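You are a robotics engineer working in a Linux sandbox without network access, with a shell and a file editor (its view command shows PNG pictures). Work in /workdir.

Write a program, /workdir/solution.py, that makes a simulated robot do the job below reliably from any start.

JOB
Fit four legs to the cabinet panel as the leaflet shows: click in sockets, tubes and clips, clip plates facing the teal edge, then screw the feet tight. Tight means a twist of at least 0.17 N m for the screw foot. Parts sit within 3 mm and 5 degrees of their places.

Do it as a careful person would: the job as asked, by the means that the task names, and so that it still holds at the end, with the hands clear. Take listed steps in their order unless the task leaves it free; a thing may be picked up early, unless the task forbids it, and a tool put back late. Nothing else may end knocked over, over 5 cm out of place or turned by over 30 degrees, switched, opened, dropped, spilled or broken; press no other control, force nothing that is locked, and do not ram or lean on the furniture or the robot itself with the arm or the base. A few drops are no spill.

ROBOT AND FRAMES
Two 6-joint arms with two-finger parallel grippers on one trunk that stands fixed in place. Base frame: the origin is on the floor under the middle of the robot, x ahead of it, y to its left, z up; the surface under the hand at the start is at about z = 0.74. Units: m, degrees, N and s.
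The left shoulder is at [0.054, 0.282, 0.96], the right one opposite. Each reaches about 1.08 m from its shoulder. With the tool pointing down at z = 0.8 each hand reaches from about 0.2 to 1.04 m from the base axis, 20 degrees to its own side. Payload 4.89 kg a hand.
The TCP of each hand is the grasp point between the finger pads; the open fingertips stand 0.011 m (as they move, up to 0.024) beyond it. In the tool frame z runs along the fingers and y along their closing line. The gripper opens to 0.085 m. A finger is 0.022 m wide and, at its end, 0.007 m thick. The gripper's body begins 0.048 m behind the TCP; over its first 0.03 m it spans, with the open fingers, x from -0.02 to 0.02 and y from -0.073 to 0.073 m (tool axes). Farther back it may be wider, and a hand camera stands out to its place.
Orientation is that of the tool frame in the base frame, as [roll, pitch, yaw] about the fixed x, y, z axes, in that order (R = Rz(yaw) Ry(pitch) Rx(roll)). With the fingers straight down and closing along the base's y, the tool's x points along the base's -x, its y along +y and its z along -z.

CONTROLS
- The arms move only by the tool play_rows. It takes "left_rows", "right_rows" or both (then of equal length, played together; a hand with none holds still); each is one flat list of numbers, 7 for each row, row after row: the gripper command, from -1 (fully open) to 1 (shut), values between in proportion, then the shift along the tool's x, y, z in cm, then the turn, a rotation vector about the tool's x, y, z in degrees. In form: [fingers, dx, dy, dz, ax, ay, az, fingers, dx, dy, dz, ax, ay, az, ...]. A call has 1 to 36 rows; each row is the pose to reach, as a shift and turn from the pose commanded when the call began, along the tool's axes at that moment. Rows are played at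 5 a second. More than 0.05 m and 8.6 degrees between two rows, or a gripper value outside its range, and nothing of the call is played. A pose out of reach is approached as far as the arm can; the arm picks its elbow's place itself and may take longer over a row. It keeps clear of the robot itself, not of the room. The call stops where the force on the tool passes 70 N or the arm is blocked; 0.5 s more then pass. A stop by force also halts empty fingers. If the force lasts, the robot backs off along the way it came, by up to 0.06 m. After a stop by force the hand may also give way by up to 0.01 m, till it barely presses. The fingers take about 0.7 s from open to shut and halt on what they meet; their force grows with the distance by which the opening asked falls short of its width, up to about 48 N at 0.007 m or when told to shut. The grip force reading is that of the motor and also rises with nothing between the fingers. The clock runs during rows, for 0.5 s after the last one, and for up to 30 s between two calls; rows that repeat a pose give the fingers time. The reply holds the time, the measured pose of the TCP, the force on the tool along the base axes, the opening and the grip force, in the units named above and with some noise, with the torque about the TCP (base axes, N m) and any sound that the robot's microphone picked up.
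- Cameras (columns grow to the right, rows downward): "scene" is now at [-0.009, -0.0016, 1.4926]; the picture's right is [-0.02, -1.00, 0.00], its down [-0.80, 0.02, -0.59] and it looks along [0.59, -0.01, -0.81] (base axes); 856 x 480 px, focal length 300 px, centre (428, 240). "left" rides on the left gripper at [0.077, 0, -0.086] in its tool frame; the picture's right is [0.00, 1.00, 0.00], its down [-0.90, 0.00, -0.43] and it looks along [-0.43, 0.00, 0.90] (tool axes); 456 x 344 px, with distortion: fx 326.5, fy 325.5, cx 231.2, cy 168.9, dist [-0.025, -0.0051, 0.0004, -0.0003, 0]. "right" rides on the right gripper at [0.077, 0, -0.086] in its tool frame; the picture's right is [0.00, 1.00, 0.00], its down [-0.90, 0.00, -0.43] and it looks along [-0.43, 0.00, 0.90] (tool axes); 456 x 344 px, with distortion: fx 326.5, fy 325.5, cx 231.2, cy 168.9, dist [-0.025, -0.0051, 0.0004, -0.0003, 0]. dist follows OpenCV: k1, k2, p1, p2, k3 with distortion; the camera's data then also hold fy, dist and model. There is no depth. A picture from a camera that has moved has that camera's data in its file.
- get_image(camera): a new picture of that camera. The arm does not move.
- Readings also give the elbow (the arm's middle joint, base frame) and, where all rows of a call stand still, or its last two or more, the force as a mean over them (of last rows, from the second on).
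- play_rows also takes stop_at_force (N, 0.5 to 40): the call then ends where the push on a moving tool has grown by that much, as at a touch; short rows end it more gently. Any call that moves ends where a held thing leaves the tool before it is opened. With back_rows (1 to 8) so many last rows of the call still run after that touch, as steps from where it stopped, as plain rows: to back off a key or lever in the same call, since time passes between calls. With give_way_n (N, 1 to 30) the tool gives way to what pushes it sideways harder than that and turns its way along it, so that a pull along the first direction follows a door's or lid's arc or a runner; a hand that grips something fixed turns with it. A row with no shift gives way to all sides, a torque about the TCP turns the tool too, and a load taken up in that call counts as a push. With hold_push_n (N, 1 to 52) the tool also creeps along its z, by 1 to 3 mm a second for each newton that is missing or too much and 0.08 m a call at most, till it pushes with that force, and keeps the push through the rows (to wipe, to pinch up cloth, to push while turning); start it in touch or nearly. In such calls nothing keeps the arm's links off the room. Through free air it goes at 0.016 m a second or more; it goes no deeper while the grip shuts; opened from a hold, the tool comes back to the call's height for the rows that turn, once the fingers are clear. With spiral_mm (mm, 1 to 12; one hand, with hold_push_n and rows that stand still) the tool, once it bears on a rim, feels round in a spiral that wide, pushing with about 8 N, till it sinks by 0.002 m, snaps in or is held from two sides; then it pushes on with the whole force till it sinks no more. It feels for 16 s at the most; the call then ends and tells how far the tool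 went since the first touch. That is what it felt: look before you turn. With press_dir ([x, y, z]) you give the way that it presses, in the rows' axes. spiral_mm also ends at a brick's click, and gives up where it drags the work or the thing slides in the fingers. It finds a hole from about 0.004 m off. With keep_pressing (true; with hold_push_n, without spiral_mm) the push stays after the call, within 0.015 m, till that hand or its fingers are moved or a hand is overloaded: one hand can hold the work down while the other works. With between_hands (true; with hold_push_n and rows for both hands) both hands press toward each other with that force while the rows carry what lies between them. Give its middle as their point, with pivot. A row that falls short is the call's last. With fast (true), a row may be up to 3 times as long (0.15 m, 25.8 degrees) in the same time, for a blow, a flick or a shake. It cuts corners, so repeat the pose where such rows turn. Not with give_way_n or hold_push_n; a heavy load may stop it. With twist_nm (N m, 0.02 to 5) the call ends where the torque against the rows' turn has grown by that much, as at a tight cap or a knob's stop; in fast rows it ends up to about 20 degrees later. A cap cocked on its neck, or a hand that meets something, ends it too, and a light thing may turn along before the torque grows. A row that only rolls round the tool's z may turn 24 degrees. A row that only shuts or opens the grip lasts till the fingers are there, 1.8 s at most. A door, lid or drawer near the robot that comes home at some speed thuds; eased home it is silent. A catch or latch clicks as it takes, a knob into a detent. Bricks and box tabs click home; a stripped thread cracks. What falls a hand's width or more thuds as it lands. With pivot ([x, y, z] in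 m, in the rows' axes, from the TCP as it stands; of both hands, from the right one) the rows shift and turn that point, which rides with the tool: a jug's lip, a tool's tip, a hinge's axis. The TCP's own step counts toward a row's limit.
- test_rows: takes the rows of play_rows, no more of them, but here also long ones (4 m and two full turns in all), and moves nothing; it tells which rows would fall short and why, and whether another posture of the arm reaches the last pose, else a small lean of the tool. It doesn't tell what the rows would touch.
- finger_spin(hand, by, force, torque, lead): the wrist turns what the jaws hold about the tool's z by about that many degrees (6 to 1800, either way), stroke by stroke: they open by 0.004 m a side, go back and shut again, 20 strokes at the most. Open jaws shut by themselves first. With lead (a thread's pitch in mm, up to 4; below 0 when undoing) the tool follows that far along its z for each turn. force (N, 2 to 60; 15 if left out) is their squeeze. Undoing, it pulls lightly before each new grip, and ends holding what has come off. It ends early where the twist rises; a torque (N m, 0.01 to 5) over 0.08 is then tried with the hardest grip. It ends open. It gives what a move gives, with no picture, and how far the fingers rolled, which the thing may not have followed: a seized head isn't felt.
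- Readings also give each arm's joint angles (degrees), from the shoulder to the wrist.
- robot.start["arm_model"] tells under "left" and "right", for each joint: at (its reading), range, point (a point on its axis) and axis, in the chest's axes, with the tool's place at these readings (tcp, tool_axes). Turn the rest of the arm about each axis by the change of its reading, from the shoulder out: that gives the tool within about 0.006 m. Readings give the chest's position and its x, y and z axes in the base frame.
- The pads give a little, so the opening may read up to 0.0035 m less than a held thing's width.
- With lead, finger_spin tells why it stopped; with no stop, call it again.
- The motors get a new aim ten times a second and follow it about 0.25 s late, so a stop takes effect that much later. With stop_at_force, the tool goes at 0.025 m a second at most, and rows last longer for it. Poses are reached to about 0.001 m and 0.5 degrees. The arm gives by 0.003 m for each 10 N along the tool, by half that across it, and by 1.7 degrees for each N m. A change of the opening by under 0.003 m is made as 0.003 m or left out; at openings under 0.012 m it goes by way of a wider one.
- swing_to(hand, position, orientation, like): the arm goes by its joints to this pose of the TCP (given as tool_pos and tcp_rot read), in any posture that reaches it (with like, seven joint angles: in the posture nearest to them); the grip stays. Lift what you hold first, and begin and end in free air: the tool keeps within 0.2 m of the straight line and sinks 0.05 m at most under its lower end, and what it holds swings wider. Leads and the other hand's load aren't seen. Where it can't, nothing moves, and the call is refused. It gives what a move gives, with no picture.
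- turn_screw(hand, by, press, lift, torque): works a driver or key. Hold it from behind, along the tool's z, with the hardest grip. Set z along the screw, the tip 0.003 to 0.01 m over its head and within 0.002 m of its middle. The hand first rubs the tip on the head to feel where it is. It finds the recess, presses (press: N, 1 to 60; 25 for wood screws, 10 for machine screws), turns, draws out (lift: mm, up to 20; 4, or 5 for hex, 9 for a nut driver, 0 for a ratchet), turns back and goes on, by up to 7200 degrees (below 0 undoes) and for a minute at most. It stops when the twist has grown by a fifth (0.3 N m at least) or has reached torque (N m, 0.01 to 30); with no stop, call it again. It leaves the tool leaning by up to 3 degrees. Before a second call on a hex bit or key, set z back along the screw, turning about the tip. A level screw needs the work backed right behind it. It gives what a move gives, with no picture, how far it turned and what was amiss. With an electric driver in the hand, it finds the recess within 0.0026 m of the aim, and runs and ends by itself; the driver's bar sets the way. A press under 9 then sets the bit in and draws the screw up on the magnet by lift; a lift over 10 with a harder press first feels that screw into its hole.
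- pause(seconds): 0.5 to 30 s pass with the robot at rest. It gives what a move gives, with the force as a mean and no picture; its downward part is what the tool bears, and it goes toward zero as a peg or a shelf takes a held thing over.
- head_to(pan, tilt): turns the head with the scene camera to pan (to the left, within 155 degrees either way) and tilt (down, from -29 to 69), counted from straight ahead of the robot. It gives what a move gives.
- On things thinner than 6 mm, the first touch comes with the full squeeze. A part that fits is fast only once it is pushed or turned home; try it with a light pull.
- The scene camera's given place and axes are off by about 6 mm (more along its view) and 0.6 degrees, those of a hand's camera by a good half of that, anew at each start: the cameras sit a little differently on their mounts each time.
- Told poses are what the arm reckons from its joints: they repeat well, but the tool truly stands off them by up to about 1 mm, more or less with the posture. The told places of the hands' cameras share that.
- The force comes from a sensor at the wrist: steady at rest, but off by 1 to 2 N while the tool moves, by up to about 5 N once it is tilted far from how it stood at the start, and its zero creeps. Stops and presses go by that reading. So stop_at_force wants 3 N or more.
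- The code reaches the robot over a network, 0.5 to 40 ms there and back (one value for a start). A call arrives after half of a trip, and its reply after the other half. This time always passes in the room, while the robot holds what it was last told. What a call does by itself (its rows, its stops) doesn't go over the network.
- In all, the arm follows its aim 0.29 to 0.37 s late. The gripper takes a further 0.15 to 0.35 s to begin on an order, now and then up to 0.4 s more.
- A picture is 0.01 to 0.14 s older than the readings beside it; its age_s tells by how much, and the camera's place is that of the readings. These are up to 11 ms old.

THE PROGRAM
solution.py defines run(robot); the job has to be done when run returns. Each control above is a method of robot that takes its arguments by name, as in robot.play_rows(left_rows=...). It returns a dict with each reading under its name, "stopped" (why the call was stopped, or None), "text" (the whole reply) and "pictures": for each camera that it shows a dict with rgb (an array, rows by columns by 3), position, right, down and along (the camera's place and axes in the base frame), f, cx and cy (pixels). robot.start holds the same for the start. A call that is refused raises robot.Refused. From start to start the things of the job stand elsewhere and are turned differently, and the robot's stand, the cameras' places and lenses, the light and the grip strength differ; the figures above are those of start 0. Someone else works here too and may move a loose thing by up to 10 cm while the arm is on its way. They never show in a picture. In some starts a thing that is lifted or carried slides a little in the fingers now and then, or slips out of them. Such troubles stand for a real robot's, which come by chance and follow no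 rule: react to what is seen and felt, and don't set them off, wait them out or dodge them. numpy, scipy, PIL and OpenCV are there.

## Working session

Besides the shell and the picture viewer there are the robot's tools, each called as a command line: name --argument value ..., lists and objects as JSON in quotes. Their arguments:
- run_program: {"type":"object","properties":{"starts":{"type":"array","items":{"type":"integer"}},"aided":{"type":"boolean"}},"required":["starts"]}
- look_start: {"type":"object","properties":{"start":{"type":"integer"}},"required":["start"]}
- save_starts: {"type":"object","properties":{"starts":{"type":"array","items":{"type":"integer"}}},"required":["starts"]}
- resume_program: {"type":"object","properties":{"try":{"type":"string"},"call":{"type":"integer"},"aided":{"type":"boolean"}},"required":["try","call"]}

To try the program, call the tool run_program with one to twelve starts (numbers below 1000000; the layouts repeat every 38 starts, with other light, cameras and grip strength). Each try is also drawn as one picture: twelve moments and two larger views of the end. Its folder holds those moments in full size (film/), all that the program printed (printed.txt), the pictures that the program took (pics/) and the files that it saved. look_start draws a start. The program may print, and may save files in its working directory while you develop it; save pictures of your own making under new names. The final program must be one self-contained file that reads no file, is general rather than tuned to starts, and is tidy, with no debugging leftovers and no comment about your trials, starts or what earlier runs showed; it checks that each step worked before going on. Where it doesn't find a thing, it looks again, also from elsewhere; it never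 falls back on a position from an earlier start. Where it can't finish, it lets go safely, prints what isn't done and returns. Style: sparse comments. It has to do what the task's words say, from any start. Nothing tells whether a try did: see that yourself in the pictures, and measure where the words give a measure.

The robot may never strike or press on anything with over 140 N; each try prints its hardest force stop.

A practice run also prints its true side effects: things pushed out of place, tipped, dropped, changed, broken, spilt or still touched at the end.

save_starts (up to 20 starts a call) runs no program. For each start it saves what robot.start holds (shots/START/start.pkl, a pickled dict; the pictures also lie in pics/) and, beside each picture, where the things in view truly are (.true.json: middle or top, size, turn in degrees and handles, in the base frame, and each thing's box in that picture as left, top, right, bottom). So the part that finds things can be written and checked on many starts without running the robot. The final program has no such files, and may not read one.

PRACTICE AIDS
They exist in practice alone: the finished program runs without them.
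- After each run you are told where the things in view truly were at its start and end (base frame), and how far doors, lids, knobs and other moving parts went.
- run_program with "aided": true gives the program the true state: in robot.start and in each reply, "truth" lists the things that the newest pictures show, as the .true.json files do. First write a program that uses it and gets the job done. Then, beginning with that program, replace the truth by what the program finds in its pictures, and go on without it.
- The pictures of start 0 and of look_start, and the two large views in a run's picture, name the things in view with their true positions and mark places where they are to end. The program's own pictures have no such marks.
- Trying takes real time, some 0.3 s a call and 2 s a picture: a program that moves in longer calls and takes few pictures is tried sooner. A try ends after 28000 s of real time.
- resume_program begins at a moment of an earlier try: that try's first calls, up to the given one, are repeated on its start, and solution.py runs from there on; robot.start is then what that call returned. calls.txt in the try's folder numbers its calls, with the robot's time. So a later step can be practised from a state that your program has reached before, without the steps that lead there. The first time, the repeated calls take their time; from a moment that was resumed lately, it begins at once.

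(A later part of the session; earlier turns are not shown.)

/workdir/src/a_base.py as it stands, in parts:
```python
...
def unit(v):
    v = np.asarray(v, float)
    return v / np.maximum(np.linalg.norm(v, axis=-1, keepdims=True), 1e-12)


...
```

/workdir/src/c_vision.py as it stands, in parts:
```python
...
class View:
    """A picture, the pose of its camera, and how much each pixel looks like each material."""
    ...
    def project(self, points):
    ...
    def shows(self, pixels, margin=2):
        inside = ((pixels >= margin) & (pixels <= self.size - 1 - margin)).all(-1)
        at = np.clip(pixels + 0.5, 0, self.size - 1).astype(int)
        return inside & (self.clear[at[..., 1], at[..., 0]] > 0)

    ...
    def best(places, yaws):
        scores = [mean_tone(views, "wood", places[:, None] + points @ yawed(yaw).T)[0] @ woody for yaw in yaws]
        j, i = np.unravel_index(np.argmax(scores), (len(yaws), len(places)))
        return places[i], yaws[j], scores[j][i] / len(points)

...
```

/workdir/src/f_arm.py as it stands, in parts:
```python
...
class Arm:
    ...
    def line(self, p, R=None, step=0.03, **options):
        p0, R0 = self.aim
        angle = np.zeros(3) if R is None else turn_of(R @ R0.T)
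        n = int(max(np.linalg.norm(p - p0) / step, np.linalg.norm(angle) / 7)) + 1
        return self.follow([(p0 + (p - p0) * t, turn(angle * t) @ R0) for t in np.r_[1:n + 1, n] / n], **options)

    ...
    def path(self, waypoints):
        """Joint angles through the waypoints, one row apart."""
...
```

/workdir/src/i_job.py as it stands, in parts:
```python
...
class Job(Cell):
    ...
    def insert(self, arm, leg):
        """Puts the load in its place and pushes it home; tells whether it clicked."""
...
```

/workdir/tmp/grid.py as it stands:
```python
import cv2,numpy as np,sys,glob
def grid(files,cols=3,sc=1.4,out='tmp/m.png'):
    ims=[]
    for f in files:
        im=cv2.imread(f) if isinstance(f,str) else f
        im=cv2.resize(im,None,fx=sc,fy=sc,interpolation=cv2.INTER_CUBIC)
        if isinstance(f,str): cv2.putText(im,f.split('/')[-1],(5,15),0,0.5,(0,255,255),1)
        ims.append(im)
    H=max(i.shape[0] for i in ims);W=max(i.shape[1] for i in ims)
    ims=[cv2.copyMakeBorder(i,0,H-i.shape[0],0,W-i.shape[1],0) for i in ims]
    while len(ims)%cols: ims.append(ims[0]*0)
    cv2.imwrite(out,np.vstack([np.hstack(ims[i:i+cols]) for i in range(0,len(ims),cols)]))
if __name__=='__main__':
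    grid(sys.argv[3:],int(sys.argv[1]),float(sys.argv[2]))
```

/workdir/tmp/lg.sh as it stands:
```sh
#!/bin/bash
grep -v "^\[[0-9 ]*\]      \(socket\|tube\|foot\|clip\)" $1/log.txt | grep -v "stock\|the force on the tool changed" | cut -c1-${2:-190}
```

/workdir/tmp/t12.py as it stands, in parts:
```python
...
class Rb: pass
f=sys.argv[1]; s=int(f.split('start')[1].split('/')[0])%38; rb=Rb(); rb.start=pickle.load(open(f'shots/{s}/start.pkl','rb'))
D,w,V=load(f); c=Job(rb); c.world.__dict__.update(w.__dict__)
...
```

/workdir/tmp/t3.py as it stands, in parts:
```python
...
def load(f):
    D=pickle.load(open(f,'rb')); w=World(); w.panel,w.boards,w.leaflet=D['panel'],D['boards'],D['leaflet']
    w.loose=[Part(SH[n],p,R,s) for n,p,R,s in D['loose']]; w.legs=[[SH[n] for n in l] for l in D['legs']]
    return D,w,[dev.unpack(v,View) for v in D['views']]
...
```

```bash
cd /workdir; tmp/lg.sh runs/019_start0 200 | grep -v "fresh\|  gap\|nudge" | head -170
```

```text
[14 18] fix left [ 1.727 -0.025 -5.437 -0.345  0.068  0.078] 4 (array([ 0.553, -0.005,  0.758]), np.float64(90.4692560366883))
[40 56] fix right [ 2.274 -0.295 -0.682 -0.141  0.134  0.151] 4 (array([ 0.552, -0.005,  0.758]), np.float64(90.56236029581046))
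[52 64] STEP socket 0
[62 90] pick left socket [441. 359. 772.] tilt 0 score 0.20 | socket err [ 0.1  0.4 -0.7] tilt 0 cost 0.036 lean 0.0 w 0.054 tilt 0.004
[71 102]    held left 1 socket [509. 129. 809.] tilt 0 score 0.72 | socket err [ 1.7  0.7 -2.1] tilt 0  shift [-1.3 -0.  -1.4] turn [-0.   0.5 -0. ] true shift [ 0.4  0.7 -3.5]
[71 102] aim left 0 (array([ 0.358, -0.003]), 0.0)
[74 106]    touch [ 0.812  0.357 -4.387] [ 0.   1.4 -1.2]
[75 109]    push 24 [1.016 0.86  1.917] [-2.7  3.4 22.6] False
[76 112]    call  ['heard: snap']
[76 112]    push 38 [ 1.406  0.806 -2.189] [-5.3  5.7 38.5] True
[81 118] legs [0, 1, 2, 3] [0.135 0.125 0.1   0.008] [0.371 0.049 0.   ] -0.106 [0.11, 0.0, 0.0, 0.0] []
[81 118] STEP socket 1
[89 129] pick left socket [392. 206. 771.] tilt 0 score 0.18 | socket err [ 1.1  0.1 -0.3] tilt 0 cost 0.04 lean 0.0 w 0.054 tilt 0.003
[98 141]    held left 1 socket [516. -90. 806.] tilt 0 score 0.76 | socket err [ 0.8 -0.4 -1.1] tilt 0  shift [-0.2  0.   0.1] turn [-0.1  0.1  0. ] true shift [ 0.2  0.8 -0.9]
[98 141] aim left 1 (array([ 0.001, -0.307]), 0.0)
[101 145]    touch [ 0.927 -0.045 -3.579] [ 0.3 -0.1 -0.1]
[102 148]    push 24 [0.948 0.087 3.224] [-2.4  5.2 23.2] False
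[103 151]    call  ['heard: snap']
[103 151]    push 38 [ 0.948  0.187 -2.076] [-5.7  7.9 37.5] True
[108 157]       sight 1 socket [ 481. -110.  765.] tilt 0 score 0.03 | socket err [ 0.1 -0.3 -0. ] tilt 0
[108 157] legs [0, 1, 2, 3] [0.023 0.157 0.08  0.109] [ 0.007 -0.173  0.   ] 0.028 [0.11, 0.03, 0.0, 0.0] []
[108 157] STEP socket 2
[118 174] pick right socket [ 360. -361.  759.] tilt 1 score 0.19 | socket err [-0.1  0.1 -0.2] tilt 0 cost 0.278 lean 0.0 w 0.054 tilt 0.707
[127 186]    held right 1 socket [ 626. -149.  807.] tilt 0 score 0.76 | socket err [-0.  -0.4 -0.4] tilt 1  shift [-0.8  0.  -0.1] turn [0. 0. 0.] true shift [-0.3  0.  -0.4]
[127 186] aim right 2 (array([0.12 , 0.218]), 0.0)
[130 190]    touch [ 0.486 -0.114 -3.758] [-0.3  0.3 -0.4]
[131 193]    push 24 [-0.132 -0.255  3.943] [-6.2 -2.  23.5] False
[132 196]    call  ['heard: snap']
[132 196]    push 38 [ 0.096 -0.013 -4.058] [-13.5  -4.7  42.1] True
[137 203] legs [0, 1, 2, 3] [0.101 0.123 0.271 0.158] [-0.195  0.159  0.   ] 0.125 [0.09, 0.13, 0.16, 0.0] []
[137 203] STEP socket 3
[145 213] pick right socket [ 446. -360.  772.] tilt 0 score 0.20 | socket err [-0.1 -0.1 -1. ] tilt 0 cost 0.084 lean 0.0 w 0.054 tilt 0.486
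[154 226]    held right 1 socket [663. 112. 806.] tilt 0 score 0.75 | socket err [ 0.1  0.2 -0.5] tilt 1  shift [-0.6  0.  -0.3] turn [-0.2 -0.   0. ] true shift [-0.4 -0.1 -0.8]
[154 226] aim right 3 (array([0.214, 0.025]), 0.0)
[157 231]    touch [ 0.655  0.495 -3.808] [0.7 0.7 0.2]
[158 234]    push 24 [0.614 0.254 3.692] [-3.2 -4.2 22.9] False
[159 237]    call  ['heard: snap']
[159 237]    push 38 [ 1.244  0.505 -3.507] [-6.8 -4.4 38. ] True
[164 242] legs [0, 1, 2, 3] [0.291 0.143 0.452 0.135] [-0.053 -0.223  0.   ] 0.009 [0.09, 0.12, 0.14, 0.16] []
[164 242] STEP tube 0
[172 256] pick right tube [ 528. -292.  790.] tilt 1 score 0.15 | tube err [ 0.4 -0.3 -0.4] tilt 0 cost 0.047 lean 0.0 w 0.044 tilt 0.823
[181 268]    held right 1 tube [513. 120. 854.] tilt 0 score 0.75 | tube err [-0.   0.  -0.2] tilt 1  shift [-0.3  0.  -0. ] turn [ 0. -0.  0.] true shift [-0.3 -0.  -0.2]
[181 268] aim right 0 (array([0.254, 0.122]), np.float64(0.17392251726471386))
[184 274]    touch [ -0.094  -0.46  -19.794] [-0.2 -0.6  0.9]
[185 277]    push 24 [0.64  0.53  0.908] [-2.1 -2.2 23.8] False
[186 280]    call  ['heard: snap']
[186 280]    push 38 [ 0.558  0.537 -0.291] [-4.5 -6.9 37.4] True
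[191 286] legs [0, 1, 2, 3] [0.072 0.102 0.371 0.358] [0.047 0.215 0.   ] -0.047 [0.1, 0.16, 0.17, 0.17] []
[191 286] STEP tube 1
[201 304] pick left tube [592. 199. 770.] tilt 90 score 0.19 | tube err [0.7 0.4 0.2] tilt 90 cost 5.211 lean 90.0 w 0.044 tilt 0.324
[210 314]    held left 1 tube [540.  -1. 921.] tilt 45 score 0.72 | tube err [0.1 0.2 0. ] tilt 46  shift [0.2 0.  0.1] turn [-0.  -0.1 -0. ] true shift [0.4 0.2 0.2]
[210 314] handover [0.54  0.005 0.938] z [-0.001 -0.708 -0.706] [-0.002  0.708 -0.706] lean 0.0
[214 320]    held left 2 tube [540.  -1. 921.] tilt 45 score 0.76 | tube err [ 0.2  0.1 -0.3] tilt 46  shift [-0.1  0.   0.3] turn [-0.  -0.  -0.1] true shift [0.1 0.2 0.2]
[224 336]    held right 1 tube [ 521. -110.  852.] tilt 1 score 0.74 | tube err [ 0.6 -0.3 -0.1] tilt 1  shift [-0. -0.  0.] turn [-0.2  0.3  0. ] true shift [ 0.6  0.3 -0.1]
[224 336] aim right 1 (array([0.234, 0.201]), np.float64(0.15366701086515377))
[227 342]    touch [  0.373  -0.277 -19.612] [0.  0.  0.6]
[228 345]    call  ['heard: snap']
[228 345]    push 24 [ 0.679 -0.086  0.288] [-5.2 -2.9 23.2] True
[233 350] legs [0, 1, 2, 3] [0.524 0.372 0.345 0.499] [ 0.228 -0.076  0.   ] 0.062 [0.14, 0.08, 0.18, 0.18] []
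[233 350] STEP tube 2
[243 370] pick left tube [513. 326. 771.] tilt 90 score 0.13 | tube err [-0.3  0.3  0.7] tilt 90 cost 2.9 lean 90.0 w 0.044 tilt 0.364
[252 381]    held left 1 tube [380.   0. 919.] tilt 45 score 0.73 | tube err [0.2 0.1 0.9] tilt 47  shift [-1.1  0.1 -0.2] turn [ 0.  -0.3 -0.1] true shift [-1.6  0.1  0.6]
[252 381] handover [0.402 0.019 0.915] z [-0.543 -0.455 -0.706] [ 0.546  0.457 -0.702] lean 0.0
[256 387]    held left 2 tube [380.   0. 918.] tilt 46 score 0.87 | tube err [0.  0.1 0.2] tilt 47  shift [-0.3 -0.   0.6] turn [ 0.  -0.5 -0. ] true shift [-0.4 -0.   0.8]
[266 404]    held right 1 tube [ 647. -143.  851.] tilt 0 score 0.72 | tube err [-0.1  0.1 -0.6] tilt 1  shift [-0.1 -0.   0.1] turn [-0.  -0.2  0. ] true shift [-0.3  0.  -0.5]
[266 404] aim right 2 (array([0.044, 0.202]), np.float64(0.13785566854215459))
[269 410]    touch [  0.085   0.421 -19.874] [ 0.5 -0.3  0.4]
[270 413]    push 24 [0.525 0.27  0.827] [-4.8 -3.1 24. ] False
[271 416]    call  ['heard: snap']
[271 416]    push 38 [ 0.116  0.022 -0.474] [-9.  -4.8 37.8] True
[276 422] legs [0, 1, 2, 3] [0.178 0.048 0.299 0.349] [-0.645  0.221  0.   ] 0.067 [0.09, 0.15, 0.11, 0.16] []
[276 422] STEP tube 3
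[284 438] pick right tube [ 497. -236.  769.] tilt 90 score 0.12 | tube err [-0.3 -0.1 -0.6] tilt 90 cost 3.526 lean 105.0 w 0.044 tilt 14.848
[293 451]    held right 1 tube [540.   0. 921.] tilt 53 score 0.75 | tube err [-0.1 -0.7  0. ] tilt 53  shift [-0.2  0.1 -0.2] turn [-0.1  0.1  0.2] true shift [-0.   0.6  0.2]
[293 451] handover [ 0.564 -0.02   0.916] z [-0.607  0.51  -0.609] [ 0.608 -0.51  -0.609] lean 0.0
[294 451]    test_rows: left hand would fall short: row 25, 26, 27 (row 25: joint 6 at its end (1 is at the shoulder); short by 0.013 m and 115.0 degrees; another posture of 
[295 451]    test_rows: left hand would fall short: row 25, 26, 27 (row 25: joint 6 at its end (1 is at the shoulder); short by 0.013 m and 115.0 degrees; another posture of 
[296 451]    test_rows: left hand would fall short: row 25, 26, 27, 28 (row 25: joint 6 at its end (1 is at the shoulder); short by 0.014 m and 115.0 degrees; another posture
[297 451]    test_rows: left hand would fall short: row 27, 28, 29, 30, 31 (row 27: joint 6 at its end (1 is at the shoulder); short by 0.002 m and 127.0 degrees; another pos
[298 451]    test_rows: left hand would fall short: row 26, 27, 28, 29, 30, 31, 32 (row 26: joint 6 at its end (1 is at the shoulder); short by 0.012 m and 114.0 degrees; ano
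[299 451]    test_rows: left hand would fall short: row 28, 29, 30, 31, 32, 33, 34, 35 (row 28: joint 6 at its end (1 is at the shoulder); short by 0.002 m and 123.0 degrees;
[302 453]    held right 1 tube [540.   0. 921.] tilt 52 score 0.74 | tube err [-0.2 -0.7  0. ] tilt 53  shift [-0.2  0.1 -0.1] turn [-0.1  0.1  0.2] true shift [-0.1  0.8  0.1]
[302 453] handover [ 0.564 -0.02   0.916] z [-0.607  0.51  -0.609] [ 0.608 -0.509 -0.609] lean 0.0
[306 459]    held right 2 tube [540.   0. 921.] tilt 52 score 0.87 | tube err [ 0.7  0.3 -0. ] tilt 53  shift [0. 0. 0.] turn [-0.   0.2  0. ] true shift [ 0.2 -0.6  0.3]
[316 476]    held left 1 tube [613.  62. 851.] tilt 0 score 0.77 | tube err [ 0.6 -0.2  0.4] tilt 1  shift [-0.2 -0.   0. ] turn [-0.1 -0.2 -0. ] true shift [-0.2 -0.6  0.5]
[316 476] aim left 3 (array([ 1.653, -0.094]), np.float64(0.14732778348128883))
[319 482]    touch [  0.205  -0.128 -19.481] [-0.5  0.7  0.8]
[320 485]    call  ['heard: snap']
[320 485]    push 24 [-0.078 -0.119  0.22 ] [-6.4  3.2 24.9] True
[325 491] legs [0, 1, 2, 3] [0.881 0.34  0.129 0.421] [1.133 0.514 0.   ] -0.078 [0.11, 0.08, 0.08, 0.15] []
[325 491] STEP clip 0
[333 504] pick left clip [507. 398. 761.] tilt 0 score 0.13 | clip err [ 0.4 -0.3 -0.5] tilt 0 cost 2.103 lean 0.0 w 0.053 tilt 0.002
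[340 513]    test_rows: left hand would fall short: row 24, 25, 26 (row 24: joint 6 at its end (1 is at the shoulder); short by 0.004 m and 35.0 degrees; another posture of t
[341 513]    test_rows: left hand would fall short: row 27, 28, 29 (row 27: joint 6 at its end (1 is at the shoulder); short by 0.002 m and 30.0 degrees; another posture of t
[342 513]    test_rows: left hand would fall short: row 27, 28, 29 (row 27: joint 6 at its end (1 is at the shoulder); short by 0.001 m and 31.0 degrees; another posture of t
[343 513]    test_rows: left hand would fall short: row 29, 30, 31, 32, 33 (row 29: joint 6 at its end (1 is at the shoulder); short by 0.003 m and 30.0 degrees; another post
[344 513]    test_rows: left hand would fall short: row 29, 30, 31, 32, 33 (row 29: joint 6 at its end (1 is at the shoulder); short by 0.001 m and 31.0 degrees; another post
[345 513]    test_rows: left hand would fall short: row 29, 30, 31, 32, 33, 34, 35, 36 (row 29: joint 6 at its end (1 is at the shoulder); short by 0.002 m and 33.0 degrees; 
[346 513]    test_rows: left hand would fall short: row 29, 30, 31, 32, 33, 34, 35, 36 (row 29: joint 6 at its end (1 is at the shoulder); short by 0.001 m and 34.0 degrees; 
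[346 513] TROUBLE the clip can't be brought to its place
[362 540] pick right clip [ 526. -353.  760.] tilt 1 score 0.12 | clip err [ 0.2  0.4 -1.1] tilt 0 cost 3.035 lean 0.0 w 0.053 tilt 0.966
[369 548]    test_rows: right hand would fall short: row 27, 28, 29, 30, 31, 32, 33 (row 27: joint 6 at its end (1 is at the shoulder); short by 0.006 m and 69.0 degrees; ano
[370 548]    test_rows: right hand would fall short: row 27, 28, 29, 30, 31, 32, 33 (row 27: joint 6 at its end (1 is at the shoulder); short by 0.004 m and 71.0 degrees; ano
[371 548]    test_rows: right hand would fall short: row 28, 29, 30, 31, 32, 33, 34, 35, 36 (row 28: joint 6 at its end (1 is at the shoulder); short by 0.005 m and 70.0 degr
[372 548]    test_rows: right hand would fall short: row 28, 29, 30, 31, 32, 33, 34, 35, 36 (row 28: joint 6 at its end (1 is at the shoulder); short by 0.004 m and 73.0 degr
[373 548]    test_rows: right hand would fall short: row 27, 28, 29, 30, 31, 32, 33, 34, 35, 36 (row 27: joint 6 at its end (1 is at the shoulder); short by 0.005 m and 72.0 
[374 548]    test_rows: right hand would fall short: row 27, 28, 29, 30, 31, 32, 33, 34, 35, 36 (row 27: joint 6 at its end (1 is at the shoulder); short by 0.004 m and 75.0 
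[374 548] TROUBLE the clip can't be brought to its place
[380 560] search clip [ 0.533 -0.284  0.76 ]
[400 613] pick right clip [ 531. -284.  761.] tilt 1 score 0.10 | clip err [ 0.2 -0.1 -0.4] tilt 0 cost 2.121 lean 0.0 w 0.053 tilt 0.98
[407 622]    test_rows: right hand would fall short: row 27, 28 (row 27: joint 6 at its end (1 is at the shoulder); short by 0.005 m and 46.0 degrees; another posture of the 
[408 622]    test_rows: right hand would fall short: row 27, 28 (row 27: joint 6 at its end (1 is at the shoulder); short by 0.005 m and 46.0 degrees; another posture of the 
[409 622]    test_rows: right hand would fall short: row 29, 30, 31, 32 (row 29: joint 6 at its end (1 is at the shoulder); short by 0.004 m and 46.0 degrees; another posture
[410 622]    test_rows: right hand would fall short: row 29, 30, 31, 32 (row 29: joint 6 at its end (1 is at the shoulder); short by 0.004 m and 46.0 degrees; another posture
[411 622]    test_rows: right hand would fall short: row 30, 31, 32, 33, 34, 35, 36 (row 30: joint 6 at its end (1 is at the shoulder); short by 0.003 m and 45.0 degrees; ano
[412 622]    test_rows: right hand would fall short: row 30, 31, 32, 33, 34, 35, 36 (row 30: joint 6 at its end (1 is at the shoulder); short by 0.003 m and 45.0 degrees; ano
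[412 622] TROUBLE the clip can't be brought to its place
[418 633] search clip [ 0.533 -0.284  0.76 ]
[438 687] pick right clip [ 533. -284.  761.] tilt 1 score 0.11 | clip err [-0.1  0.1  0.2] tilt 0 cost 2.489 lean 0.0 w 0.053 tilt 1.475
[445 695]    test_rows: right hand would fall short: row 26 (row 26: joint 6 at its end (1 is at the shoulder); short by 0.013 m and 207.0 degrees; another posture of the arm
[446 695]    test_rows: right hand would fall short: row 26 (row 26: joint 6 at its end (1 is at the shoulder); short by 0.014 m and 208.0 degrees; another posture of the arm
[447 695]    test_rows: right hand would fall short: row 29 (row 29: joint 6 at its end (1 is at the shoulder); short by 0.019 m and 207.0 degrees; another posture of the arm
[448 695]    test_rows: right hand would fall short: row 29 (row 29: joint 6 at its end (1 is at the shoulder); short by 0.02 m and 207.0 degrees; another posture of the arm 
[449 695]    test_rows: right hand would fall short: row 30 (row 30: joint 6 at its end (1 is at the shoulder); short by 0.014 m and 207.0 degrees; another posture of the arm
[450 695]    test_rows: right hand would fall short: row 30 (row 30: joint 6 at its end (1 is at the shoulder); short by 0.015 m and 207.0 degrees; another posture of the arm
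[450 695] TROUBLE the clip can't be brought to its place
[456 710] search clip [ 0.533 -0.264  0.76 ]
[473 742] pick right clip [ 534. -264.  761.] tilt 2 score 0.09 | clip err [-0.6  0.  -0.3] tilt 0 cost 2.43 lean 0.0 w 0.053 tilt 1.564
[482 754]    held right 1 clip [517.  91. 878.] tilt 0 score 0.70 | clip err [ 0.4 -0.5 -1.5] tilt 2  shift [ 0.2  0.  -0.3] turn [-0.3 -0.2  0.2] true shift [ 0.6  0.4 -1.8]
[482 754] aim right 0 (array([ 0.027, -0.347]), np.float64(0.14620830846303334))
[485 762]    touch [  0.22   -0.492 -41.761] [-0.4  0.8  1.6]
[486 765]    call  ['heard: snap']
[486 765]    push 20 [ 0.059 -0.102 -1.259] [-3.4 -2.7 18.3] True
[491 770]       sight 0 clip [479. 100. 806.] tilt 0 score -0.21 | clip err [-1.  -0.2  0. ] tilt 0
[491 770]       sight 0 clip [478. 102. 806.] tilt 0 score -0.20 | clip err [-1.5  1.8 -0. ] tilt 0
[491 770] legs [1, 2, 3] [0.609 0.722 0.45 ] [-0.76  -0.654  0.   ] 0.236 [0.14, 0.16, 0.16] []
[494 774]       sight 0 clip [479. 100. 806.] tilt 0 score -0.15 | clip err [-0.8 -0.   0. ] tilt 0
[494 774]       sight 0 clip [478. 101. 806.] tilt 0 score -0.15 | clip err [-1.1  0.9  0. ] tilt 0
[494 774] legs [1, 2, 3] [0.515 0.305 0.568] [0.033 0.12  0.   ] -0.023 [0.17, 0.16, 0.19] []
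[494 774] TROUBLE the clip isn't seen in its place
[494 774] search clip [0.478 0.099 0.76 ]
[502 787] search clip [ 0.572 -0.004  0.76 ]
[510 802] search clip [0.572 0.216 0.76 ]
[526 831] pick left clip [533. 316. 760.] tilt 0 score 0.09 | clip err [-0.3 -0.5 -1.1] tilt 0 cost 2.628 lean 0.0 w 0.053 tilt 0.002
[536 846]    held left 1 clip [438.  99. 879.] tilt 0 score 0.72 | clip err [ 0.  -0.  -0.1] tilt 2  shift [-0.8 -0.  -0.7] turn [-0.  -0.   0.1] true shift [-0.9 -0.  -0.8]
[536 846]       sight 0 tube [480.  99. 801.] tilt 0 score 0.03 | tube err [-0.3 -0.5 -0. ] tilt 0
[536 846] aim left 0 (array([1.273, 0.028]), np.float64(0.03002118527500386))
[539 853]    touch [ -0.465   0.312 -23.48 ] [0.3 0.2 0.4]
[540 856]    push 20 [-0.07  -0.194 15.92 ] [-4.2  2.6 16.1] False
[545 864]    press 30 [ 0.607 -0.09  -1.781] [-4.4  4.3 29.9] False
[546 868]    press 42 [ 0.607 -0.19  -2.081] [-7.2  5.3 41.8] False
[547 871]    press 52 [ 0.807  0.01  -2.681] [-10.    5.3  52.4] False
[548 874]    press 52 [ 0.807 -0.19  -3.581] [-9.3  4.5 52.2] False
[554 880]       sight 0 clip [480. 100. 806.] tilt 0 score -0.30 | tube err [-4.9  0.7  5. ] tilt 0
[554 880]       sight 0 clip [474. 106. 806.] tilt 0 score -0.17 | clip err [-5.7  7.8 -0. ] tilt 0
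[554 880] legs [1, 2, 3] [0.357 0.29  0.166] [ 0.477 -0.513  0.   ] -0.236 [0.12, 0.12, 0.1] []
[557 884]       sight 0 clip [480. 100. 806.] tilt 0 score -0.21 | tube err [-4.9  0.7  5. ] tilt 0
[557 884]       sight 0 clip [478. 101. 806.] tilt 0 score -0.20 | clip err [-1.3  1.3 -0. ] tilt 0
[557 884] legs [1, 2, 3] [0.264 0.213 0.173] [ 0.199 -0.261  0.   ] -0.029 [0.14, 0.15, 0.18] []
[557 884] TROUBLE the clip isn't seen in its place
[557 884] search clip [0.48  0.099 0.76 ]
[563 890] search clip [ 0.573 -0.005  0.76 ]
[571 905] search clip [0.573 0.215 0.76 ]
[579 919] search clip [ 0.363 -0.005  0.76 ]
[587 931] search clip [0.363 0.215 0.76 ]
[595 953] search clip [ 0.573 -0.225  0.76 ]
[603 972] search clip [ 0.363 -0.225  0.76 ]
[609 983] search clip [0.573 0.435 0.76 ]
[617 999] search clip [0.363 0.435 0.76 ]
[623 1004] search clip [ 0.773 -0.225  0.76 ]
```

```bash
cd /workdir; python - <<'E'
import sys; sys.path.insert(0,'tmp')
from grid import grid
d='runs/019_start0/'
grid([d+'sight0_0494.jpg',d+'held_0482.jpg'],1,0.9)
E
tmp/lg.sh runs/019_start6 170 | grep -v "fresh\|  gap\|nudge\|search\|  push\|touch\|snap\|legs \|aim" | awk '/STEP clip/{c=1} c||/TROUBLE|SLID|SPIRAL|BLOCK|test_rows|call/' | head -50;  tmp/lg.sh runs/019_start6 | tail -12; grep -c SLID runs/019*/log.txt
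```

```text
[332 503] STEP clip 0
[340 520] pick right clip [ 495. -345.  761.] tilt 0 score 0.11 | clip err [0.3 0.2 0.5] tilt 0 cost 1.806 lean 0.0 w 0.053 tilt 0.001
[349 531]    held right 1 clip [448. 154. 880.] tilt 0 score 0.80 | clip err [0.2 0.3 0.5] tilt 0  shift [-0.5 -0.  -0.6] turn [ 0.  -0.5 -0.1] true shift [-0.3 -0.3 -0. 
[358 551]    press 30 [-0.286  0.097 -0.681] [-6.3 -4.5 30. ] True
[364 557]       sight 0 clip [405. 155. 806.] tilt 0 score -0.15 | clip err [-1.1  0.2 -0. ] tilt 0
[364 557]       sight 0 clip [406. 155. 806.] tilt 0 score -0.15 | clip err [-0.7  0.3  0. ] tilt 0
[364 557]       sight 1 tube [406. -55. 801.] tilt 0 score 0.04 | tube err [0.5 0.4 0. ] tilt 0
[367 560]       sight 0 clip [406. 155. 806.] tilt 0 score -0.17 | clip err [-0.8  0.3  0. ] tilt 0
[367 560]       sight 0 clip [406. 154. 806.] tilt 0 score -0.16 | clip err [-0.7 -0.5  0. ] tilt 0
[367 560] TROUBLE the clip isn't seen in its place
[377 581] pick left clip [495. 445. 760.] tilt 1 score 0.15 | clip err [ 0.2  0.4 -0.9] tilt 0 cost 2.787 lean 0.0 w 0.053 tilt 1.067
[384 590]    test_rows: left hand would fall short: row 19, 20, 21, 22, 23, 24, 25, 26, 27, 28, 29, 30, 31, 32, 33, 34, 35, 36 (row 19: joint 6 at its end (1 is at the sh
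[385 590]    test_rows: left hand would fall short: row 19 (row 19: joint 6 at its end (1 is at the shoulder); short by 0.01 m and 200.0 degrees; another posture of the a
[386 590]    test_rows: left hand would fall short: row 19, 20, 21, 22, 23, 24, 25, 26, 27, 28, 29, 30, 31, 32, 33, 34, 35, 36 (row 19: joint 6 at its end (1 is at the sh
[387 590]    test_rows: left hand would fall short: row 19 (row 19: joint 6 at its end (1 is at the shoulder); short by 0.01 m and 200.0 degrees; another posture of the a
[388 590]    test_rows: left hand would fall short: row 19, 20, 21, 22, 23, 24, 25, 26, 27, 28, 29, 30, 31, 32, 33, 34, 35, 36 (row 19: joint 6 at its end (1 is at the sh
[389 590]    test_rows: left hand would fall short: row 19 (row 19: joint 6 at its end (1 is at the shoulder); short by 0.018 m and 196.0 degrees; another posture of the 
[389 590] TROUBLE the clip can't be brought to its place
[391 593]    test_rows: left hand would fall short: row 24, 25 (row 24: joint 6 at its end (1 is at the shoulder); short by 0.004 m and 161.0 degrees; another posture of 
[392 593]    test_rows: left hand would fall short: row 25, 26, 27, 28 (row 25: joint 6 at its end (1 is at the shoulder); short by 0.009 m and 162.0 degrees; another pos
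[393 593]    test_rows: left hand would fall short: row 31, 32, 33, 34 (row 31: joint 6 at its end (1 is at the shoulder); short by 0.013 m and 162.0 degrees; another pos
[394 593]    test_rows: left hand would fall short: row 27, 28, 29, 30, 31, 32 (row 27: joint 6 at its end (1 is at the shoulder); short by 0.008 m and 161.0 degrees; ano
[395 593]    test_rows: left hand would fall short: row 32, 33, 34, 35, 36 (row 32: joint 6 at its end (1 is at the shoulder); short by 0.014 m and 162.0 degrees; another
[396 593]    test_rows: left hand would fall short: row 28, 29, 30, 31, 32, 33, 34, 35, 36 (row 28: joint 6 at its end (1 is at the shoulder); short by 0.004 m and 161.0 
[397 593]    test_rows: left hand would fall short: row 30, 31, 32, 33, 34, 35, 36 (row 30: joint 6 at its end (1 is at the shoulder); short by 0.019 m and 161.0 degrees;
[416 616] pick left clip [658. 530. 749.] tilt 0 score 0.20 | clip err [-0.2 -0.2  0.1] tilt 0 cost 1.626 lean 0.0 w 0.053 tilt 0.001
[423 625]    test_rows: left hand would fall short: row 24, 25, 26, 27, 28, 29, 30, 31, 32, 33, 34, 35, 36 (row 24: joint 6 at its end (1 is at the shoulder); short by 0.
[424 625]    test_rows: left hand would fall short: row 25, 26, 27, 28, 29, 30, 31, 32, 33, 34, 35, 36 (row 25: joint 6 at its end (1 is at the shoulder); short by 0.006 
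[425 625]    test_rows: left hand would fall short: row 25, 26, 27, 28, 29, 30, 31, 32, 33, 34, 35, 36 (row 25: joint 6 at its end (1 is at the shoulder); short by 0.002 
[426 625]    test_rows: left hand would fall short: row 24, 25, 26, 27, 28, 29, 30, 31, 32, 33, 34, 35, 36 (row 24: joint 6 at its end (1 is at the shoulder); short by 0.
[427 625]    test_rows: left hand would fall short: row 24, 25, 26, 27, 28, 29, 30, 31, 32, 33, 34, 35, 36 (row 24: joint 6 at its end (1 is at the shoulder); short by 0.
[428 625]    test_rows: left hand would fall short: row 23, 24, 25, 26, 27, 28, 29, 30, 31, 32, 33, 34, 35, 36 (row 23: joint 6 at its end (1 is at the shoulder); short b
[429 625]    test_rows: left hand would fall short: row 23, 24, 25, 26, 27, 28, 29, 30, 31, 32, 33, 34, 35, 36 (row 23: joint 6 at its end (1 is at the shoulder); short b
[429 625] TROUBLE the clip can't be brought to its place
[449 652] pick left clip [658. 530. 749.] tilt 2 score 0.17 | clip err [ 0.6  0.1 -0.2] tilt 0 cost 2.32 lean 0.0 w 0.053 tilt 1.637
[459 667]    held left 1 clip [364. 155. 879.] tilt 0 score 0.75 | clip err [-1.  -0.1  0.1] tilt 1  shift [-1.   0.  -0.6] turn [ 0.2  0.  -0.1] true shift [ 0.1 -0.1 -0
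[459 667]       sight 0 tube [405. 155. 801.] tilt 0 score 0.04 | tube err [-1.5  0.3 -0. ] tilt 0
[468 684]    press 30 [ 0.026 -0.759 -2.281] [-5.2  2.4 29.9] False
[469 687]    press 42 [  0.826  -0.259 -19.181] [ 0.3  3.5 20. ] False
[475 694]       sight 0 clip [407. 155. 806.] tilt 0 score -0.25 | tube err [-5.3 -0.2  5. ] tilt 0
[475 694]       sight 0 clip [400. 159. 806.] tilt 0 score -0.11 | clip err [-6.6  3.8 -0. ] tilt 0
[478 697]       sight 0 clip [407. 155. 806.] tilt 0 score -0.16 | tube err [-5.4 -0.2  5. ] tilt 0
[478 697]       sight 0 clip [405. 156. 806.] tilt 0 score -0.16 | clip err [-1.1  0.9 -0. ] tilt 0
[478 697] TROUBLE the clip isn't seen in its place
[548 816]    test_rows: left hand would fall short: row 6, 7, 8, 9 (row 6: the arm would meet the robot's body; short by 0.013 m and 7.0 degrees; no clear posture reaches
[549 816]    test_rows: left hand would fall short: row 6, 7, 8, 9 (row 6: the arm would meet the robot's body; short by 0.013 m and 7.0 degrees; no clear posture reaches
[550 816]    test_rows: left hand would fall short: row 21, 22, 23 (row 21: the arm would meet the robot's body; short by 0.02 m and 7.0 degrees; no clear posture reaches
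[551 816]    test_rows: left hand would fall short: row 6, 7, 8, 9, 10 (row 6: the arm would meet the robot's body; short by 0.007 m and 4.0 degrees; no clear posture rea
[552 816]    test_rows: left hand would fall short: row 20, 21, 22, 23 (row 20: the arm would meet the robot's body; short by 0.005 m and 1.0 degrees; no clear posture re
[553 816]    test_rows: left hand would fall short: row 11, 12, 13, 14, 15, 16, 17 (row 11: the arm would meet the robot's body; short by 0.007 m and 4.0 degrees; no clea
[1518 2320] search clip [ 0.699 -0.61   0.76 ]
[1524 2331] TROUBLE no clip is to be found
[1524 2331] search clip [0.407 0.155 0.76 ]
[1532 2347] search clip [0.499 0.05  0.76 ]
[1540 2365] search clip [0.499 0.27  0.76 ]
[1548 2377] search clip [0.289 0.05  0.76 ]
[1556 2393] search clip [0.289 0.27  0.76 ]
[1563 2410]    call stopped in row 12 (left hand): the arm was blocked (forearm on something outside); the commanded pose is now t []
[1563 2410] TROUBLE the left arm was stopped on its way
[1563 2410] search clip [0.407 0.155 0.76 ]
[1565 2411]    call stopped in row 2 (left hand): the arm was blocked (forearm on something outside); the commanded pose is now th []
[1565 2411] TROUBLE the left arm was stopped on its way
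runs/019_start0/log.txt:0
runs/019_start6/log.txt:0
```

View /workdir/tmp/m.png

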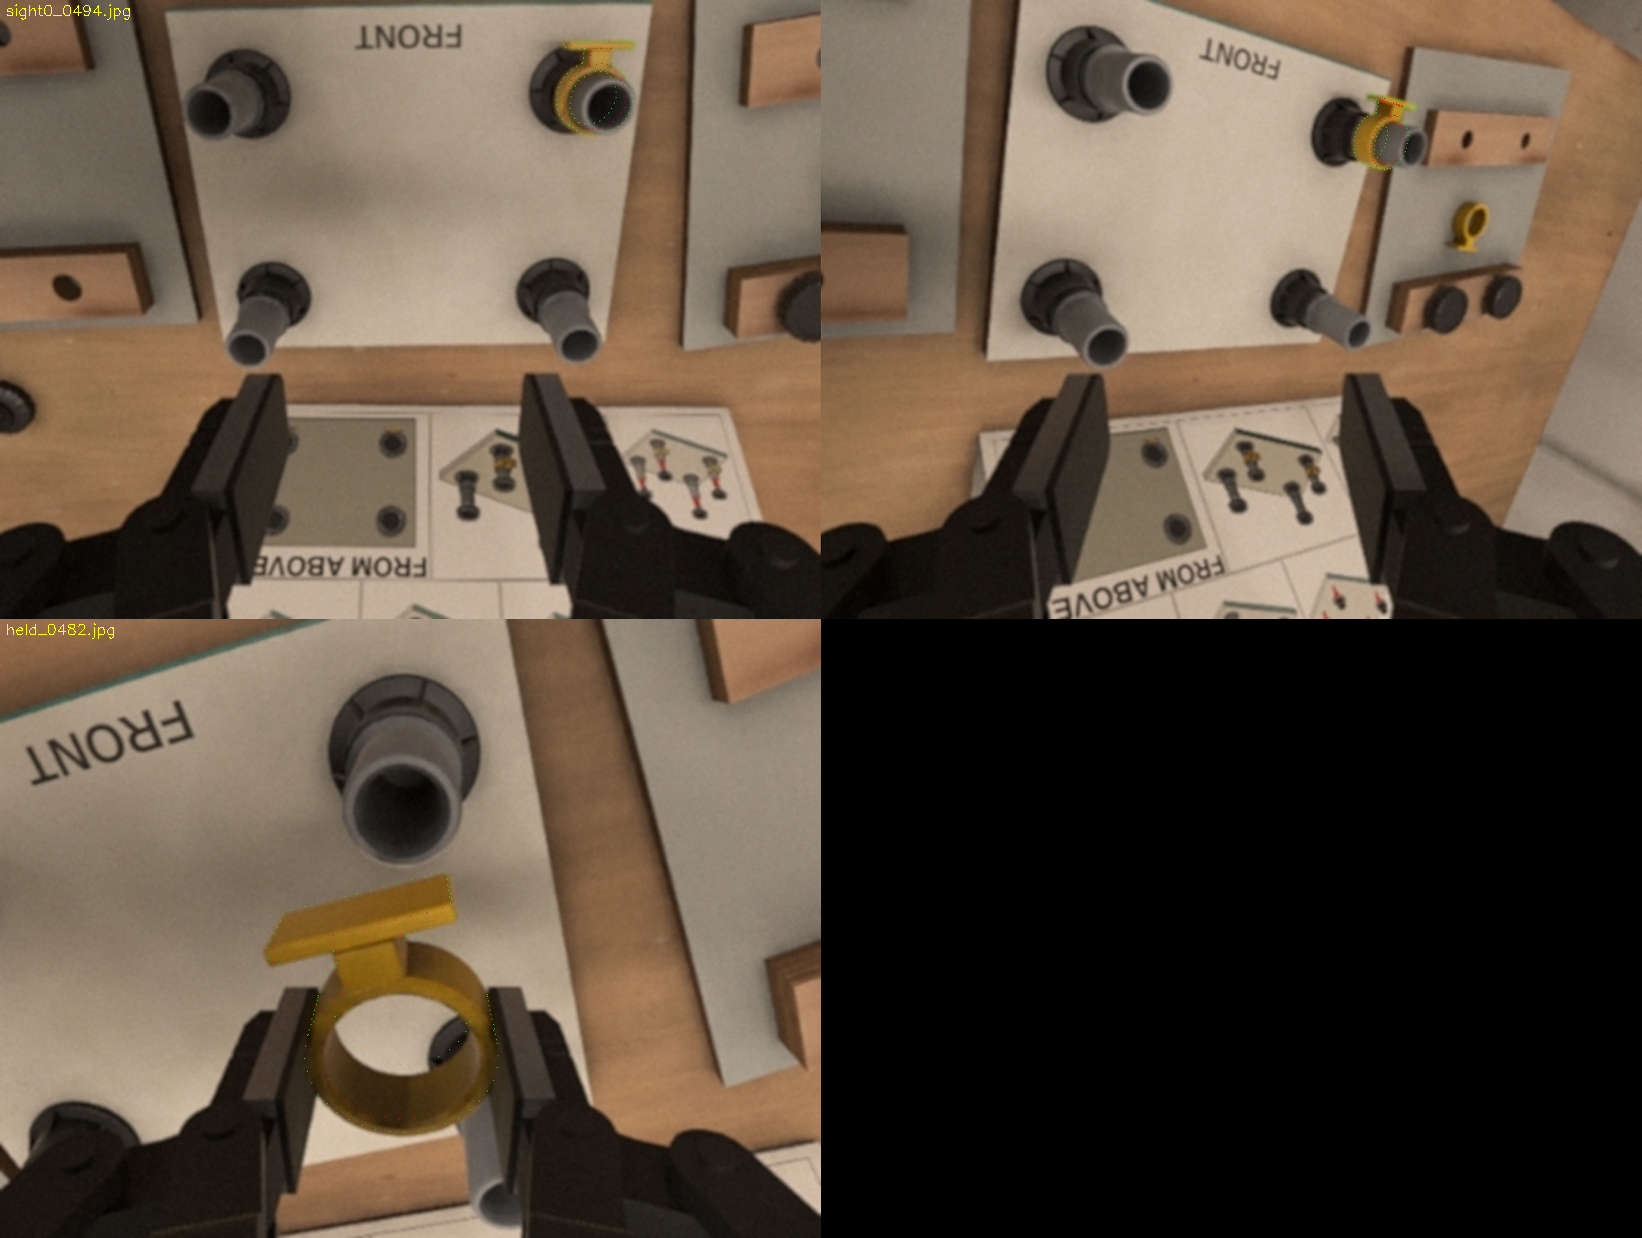

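```bash
cd /workdir; ls runs/019_start6/film; tail -12 runs/019_start6/calls.txt; ls runs/019_start6/pics | tail -4; grep -n "blocked" runs/019_start6/log.txt | head
```

```text
00_0s.png
01_61s.png
02_116s.png
03_233s.png
04_362s.png
05_557s.png
06_772s.png
07_956s.png
08_1183s.png
09_1625s.png
10_2004s.png
11_2415s.png
1556 2393.3 s get_image
1557 2398.0 s test_rows
1558 2404.0 s play_rows
1559 2404.1 s test_rows
1560 2407.1 s play_rows
1561 2407.1 s get_image
1562 2407.2 s test_rows
1563 2410.0 s play_rows
1564 2410.1 s test_rows
1565 2410.9 s play_rows
1566 2410.9 s test_rows
1567 2414.5 s play_rows
994_left.json
994_left.png
997_left.json
997_left.png
292:[576 848]    call stopped in row 6 (right hand): the arm was blocked (forearm on something outside); the commanded pose is now t []
338:[676 995]    call stopped in row 6 (right hand): the arm was blocked (forearm on something outside); the commanded pose is now t []
636:[1380 2095]    call stopped in row 10 (right hand): the arm was blocked (forearm on something outside); the commanded pose is now  []
707:[1563 2410]    call stopped in row 12 (left hand): the arm was blocked (forearm on something outside); the commanded pose is now t []
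710:[1565 2411]    call stopped in row 2 (left hand): the arm was blocked (forearm on something outside); the commanded pose is now th []
```

View /workdir/runs/019_start6/film.png

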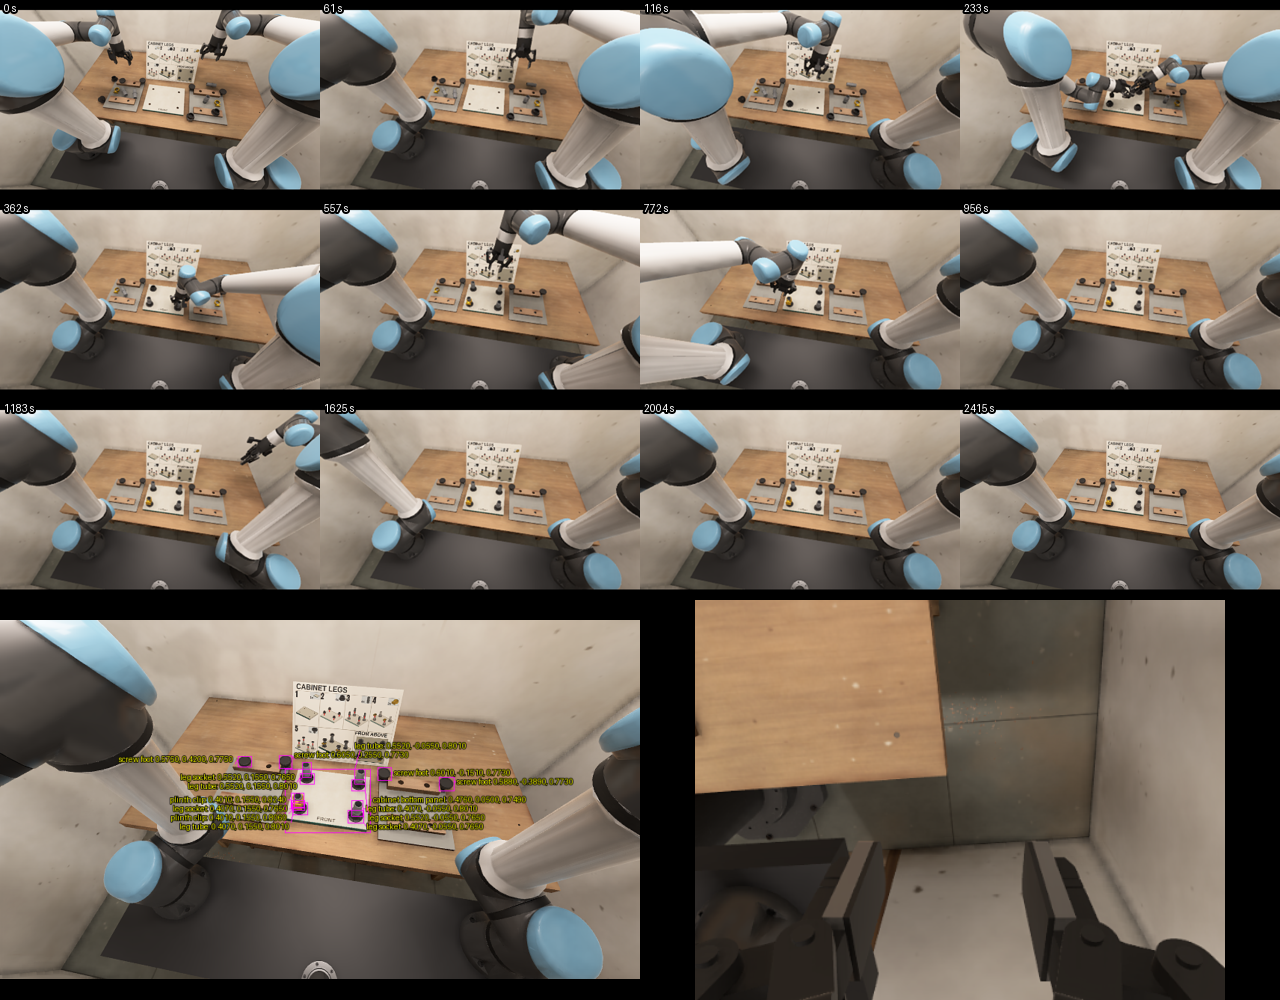

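```bash
cd /workdir; cp solution.py tmp/stub.py; cat > solution.py <<'E'
import pickle
def run(robot):
    out=[]
    for pan in (150,90,-90,-150):
        robot.head_to(pan=pan,tilt=50)
        out.append(robot.get_image(camera='scene')['pictures']['scene'])
    pickle.dump(out,open('room.pkl','wb'))
E
```

```text
(no output)
```

run_program --starts '[6,13]' --aided true

```text
start 6: the program ran to its end; ended at 9 s after 8 calls; force stops 0; side effects: none; picture: runs/020_start6/film.png
truly, at the start (base frame, m): cabinet bottom panel middle [0.475, 0.05, 0.749], turned -90.0 degrees; leg socket middle [0.608, 0.512, 0.759], turned -117.0 degrees; leg tube middle [0.47, 0.286, 0.77], turned 170.0 degrees; screw foot middle [0.605, 0.255, 0.773], turned -87.0 degrees; plinth clip middle [0.489, 0.445, 0.761], turned -90.0 degrees; leg socket middle [0.345, -0.146, 0.771], turned 174.0 degrees; leg tube middle [0.672, -0.318, 0.758], turned -3.0 degrees; screw foot middle [0.601, -0.151, 0.773], turned -19.0 degrees; plinth clip middle [0.489, -0.345, 0.761], turned -90.0 degrees; leg socket middle [0.384, 0.523, 0.766], turned -117.0 degrees; leg tube middle [0.478, 0.376, 0.77], turned 41.0 degrees; screw foot middle [0.575, 0.42, 0.775], turned -90.0 degrees; leg socket middle [0.405, -0.32, 0.773], turned -90.0 degrees; leg tube middle [0.49, -0.255, 0.79], turned -90.0 degrees; screw foot middle [0.588, -0.389, 0.773], turned 37.0 degrees; parts board middle [0.475, 0.37, 0.758], turned -90.0 degrees
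truly, at the end (base frame, m): cabinet bottom panel middle [0.475, 0.05, 0.749], turned -90.0 degrees; leg socket middle [0.608, 0.512, 0.759], turned -117.0 degrees; leg tube middle [0.47, 0.286, 0.77], turned 170.0 degrees; screw foot middle [0.605, 0.255, 0.773], turned -87.0 degrees; plinth clip middle [0.489, 0.445, 0.761], turned -90.0 degrees; leg tube middle [0.672, -0.318, 0.758], turned -3.0 degrees; screw foot middle [0.601, -0.151, 0.773], turned -19.0 degrees; leg tube middle [0.478, 0.376, 0.77], turned 41.0 degrees; screw foot middle [0.575, 0.42, 0.775], turned -90.0 degrees; screw foot middle [0.588, -0.389, 0.773], turned 37.0 degrees; parts board middle [0.475, 0.37, 0.758], turned -90.0 degrees; parts board middle [0.475, -0.27, 0.758], turned -90.0 degrees; leaflet middle [0.769, 0.036, 0.873], turned -89.0 degrees

start 13: the program ran to its end; ended at 9 s after 8 calls; force stops 0; side effects: none; picture: runs/020_start13/film.png
truly, at the start (base frame, m): cabinet bottom panel middle [0.441, 0.032, 0.749], turned -88.0 degrees; leg socket middle [0.341, 0.269, 0.771], turned 67.0 degrees; leg tube middle [0.512, 0.213, 0.757], turned -65.0 degrees; screw foot middle [0.649, 0.489, 0.757], turned 133.0 degrees; plinth clip middle [0.465, 0.422, 0.761], turned 109.0 degrees; leg socket middle [0.351, -0.205, 0.771], turned -1.0 degrees; leg tube middle [0.513, -0.165, 0.77], turned 5.0 degrees; screw foot middle [0.593, -0.418, 0.761], turned -48.0 degrees; plinth clip middle [0.494, -0.386, 0.761], turned 162.0 degrees; leg socket middle [0.486, 0.348, 0.771], turned -161.0 degrees; leg tube middle [0.419, 0.613, 0.758], turned 83.0 degrees; screw foot middle [0.698, 0.385, 0.761], turned -36.0 degrees; leg socket middle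 [0.417, -0.319, 0.773], turned -90.0 degrees; leg tube middle [0.489, -0.312, 0.77], turned -27.0 degrees; screw foot middle [0.587, -0.32, 0.775], turned -90.0 degrees; parts board middle [0.475, 0.37, 0.758], turned -90.0 degrees
truly, at the end (base frame, m): cabinet bottom panel middle [0.441, 0.032, 0.749], turned -88.0 degrees; leg tube middle [0.512, 0.213, 0.757], turned -65.0 degrees; screw foot middle [0.649, 0.489, 0.757], turned 133.0 degrees; leg tube middle [0.513, -0.165, 0.77], turned 5.0 degrees; screw foot middle [0.593, -0.418, 0.761], turned -48.0 degrees; plinth clip middle [0.494, -0.386, 0.761], turned 162.0 degrees; leg socket middle [0.486, 0.348, 0.771], turned -161.0 degrees; screw foot middle [0.698, 0.385, 0.761], turned -36.0 degrees; leg tube middle [0.489, -0.312, 0.77], turned -27.0 degrees; screw foot middle [0.587, -0.32, 0.775], turned -90.0 degrees; parts board middle [0.475, 0.37, 0.758], turned -90.0 degrees; parts board middle [0.487, -0.269, 0.758], turned -90.0 degrees; leaflet middle [0.77, 0.023, 0.873], turned -85.0 degrees
```

```bash
cd /workdir; cp tmp/stub.py solution.py; python - <<'E'
import sys; sys.path.insert(0,'tmp')
from t3 import *
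ims=[]
for s in (6,13):
    P=pickle.load(open(f'runs/020_start{s}/room.pkl','rb'))+[pickle.load(open(f'shots/{s}/start.pkl','rb'))['pictures']['scene']]
    xs=np.arange(1.6,-1.4,-0.004); ys=np.arange(1.6,-1.6,-0.004)
    G=grid(xs,ys,[0]).reshape(len(xs),len(ys),3); im=np.zeros(G.shape,np.uint8); best=np.full(G.shape[:2],-1.)
    for p in P:
        v=View(p); at=v.project(G); c=unit(G-v.position)@v.axes[:,2]; ok=v.shows(at)&(c>best)&(c>0.2)
        w=cv2.remap(p['rgb'][:,:,::-1].copy(),at.astype(np.float32),None,cv2.INTER_LINEAR); im[ok]=w[ok]; best[ok]=c[ok]
    for x in np.arange(-1.25,1.6,0.25):
        r=int((1.6-x)/0.004); cv2.line(im,(0,r),(30,r),(0,255,255)); cv2.putText(im,'%.2f'%x,(32,r+4),0,0.4,(0,255,255)); cv2.line(im,(r,0),(r,30),(0,255,255)); cv2.putText(im,'%.2f'%x,(r-14,44),0,0.4,(0,255,255))
    ims.append(im)
mgrid(ims,2,1)
E
```

```text
(no output)
```

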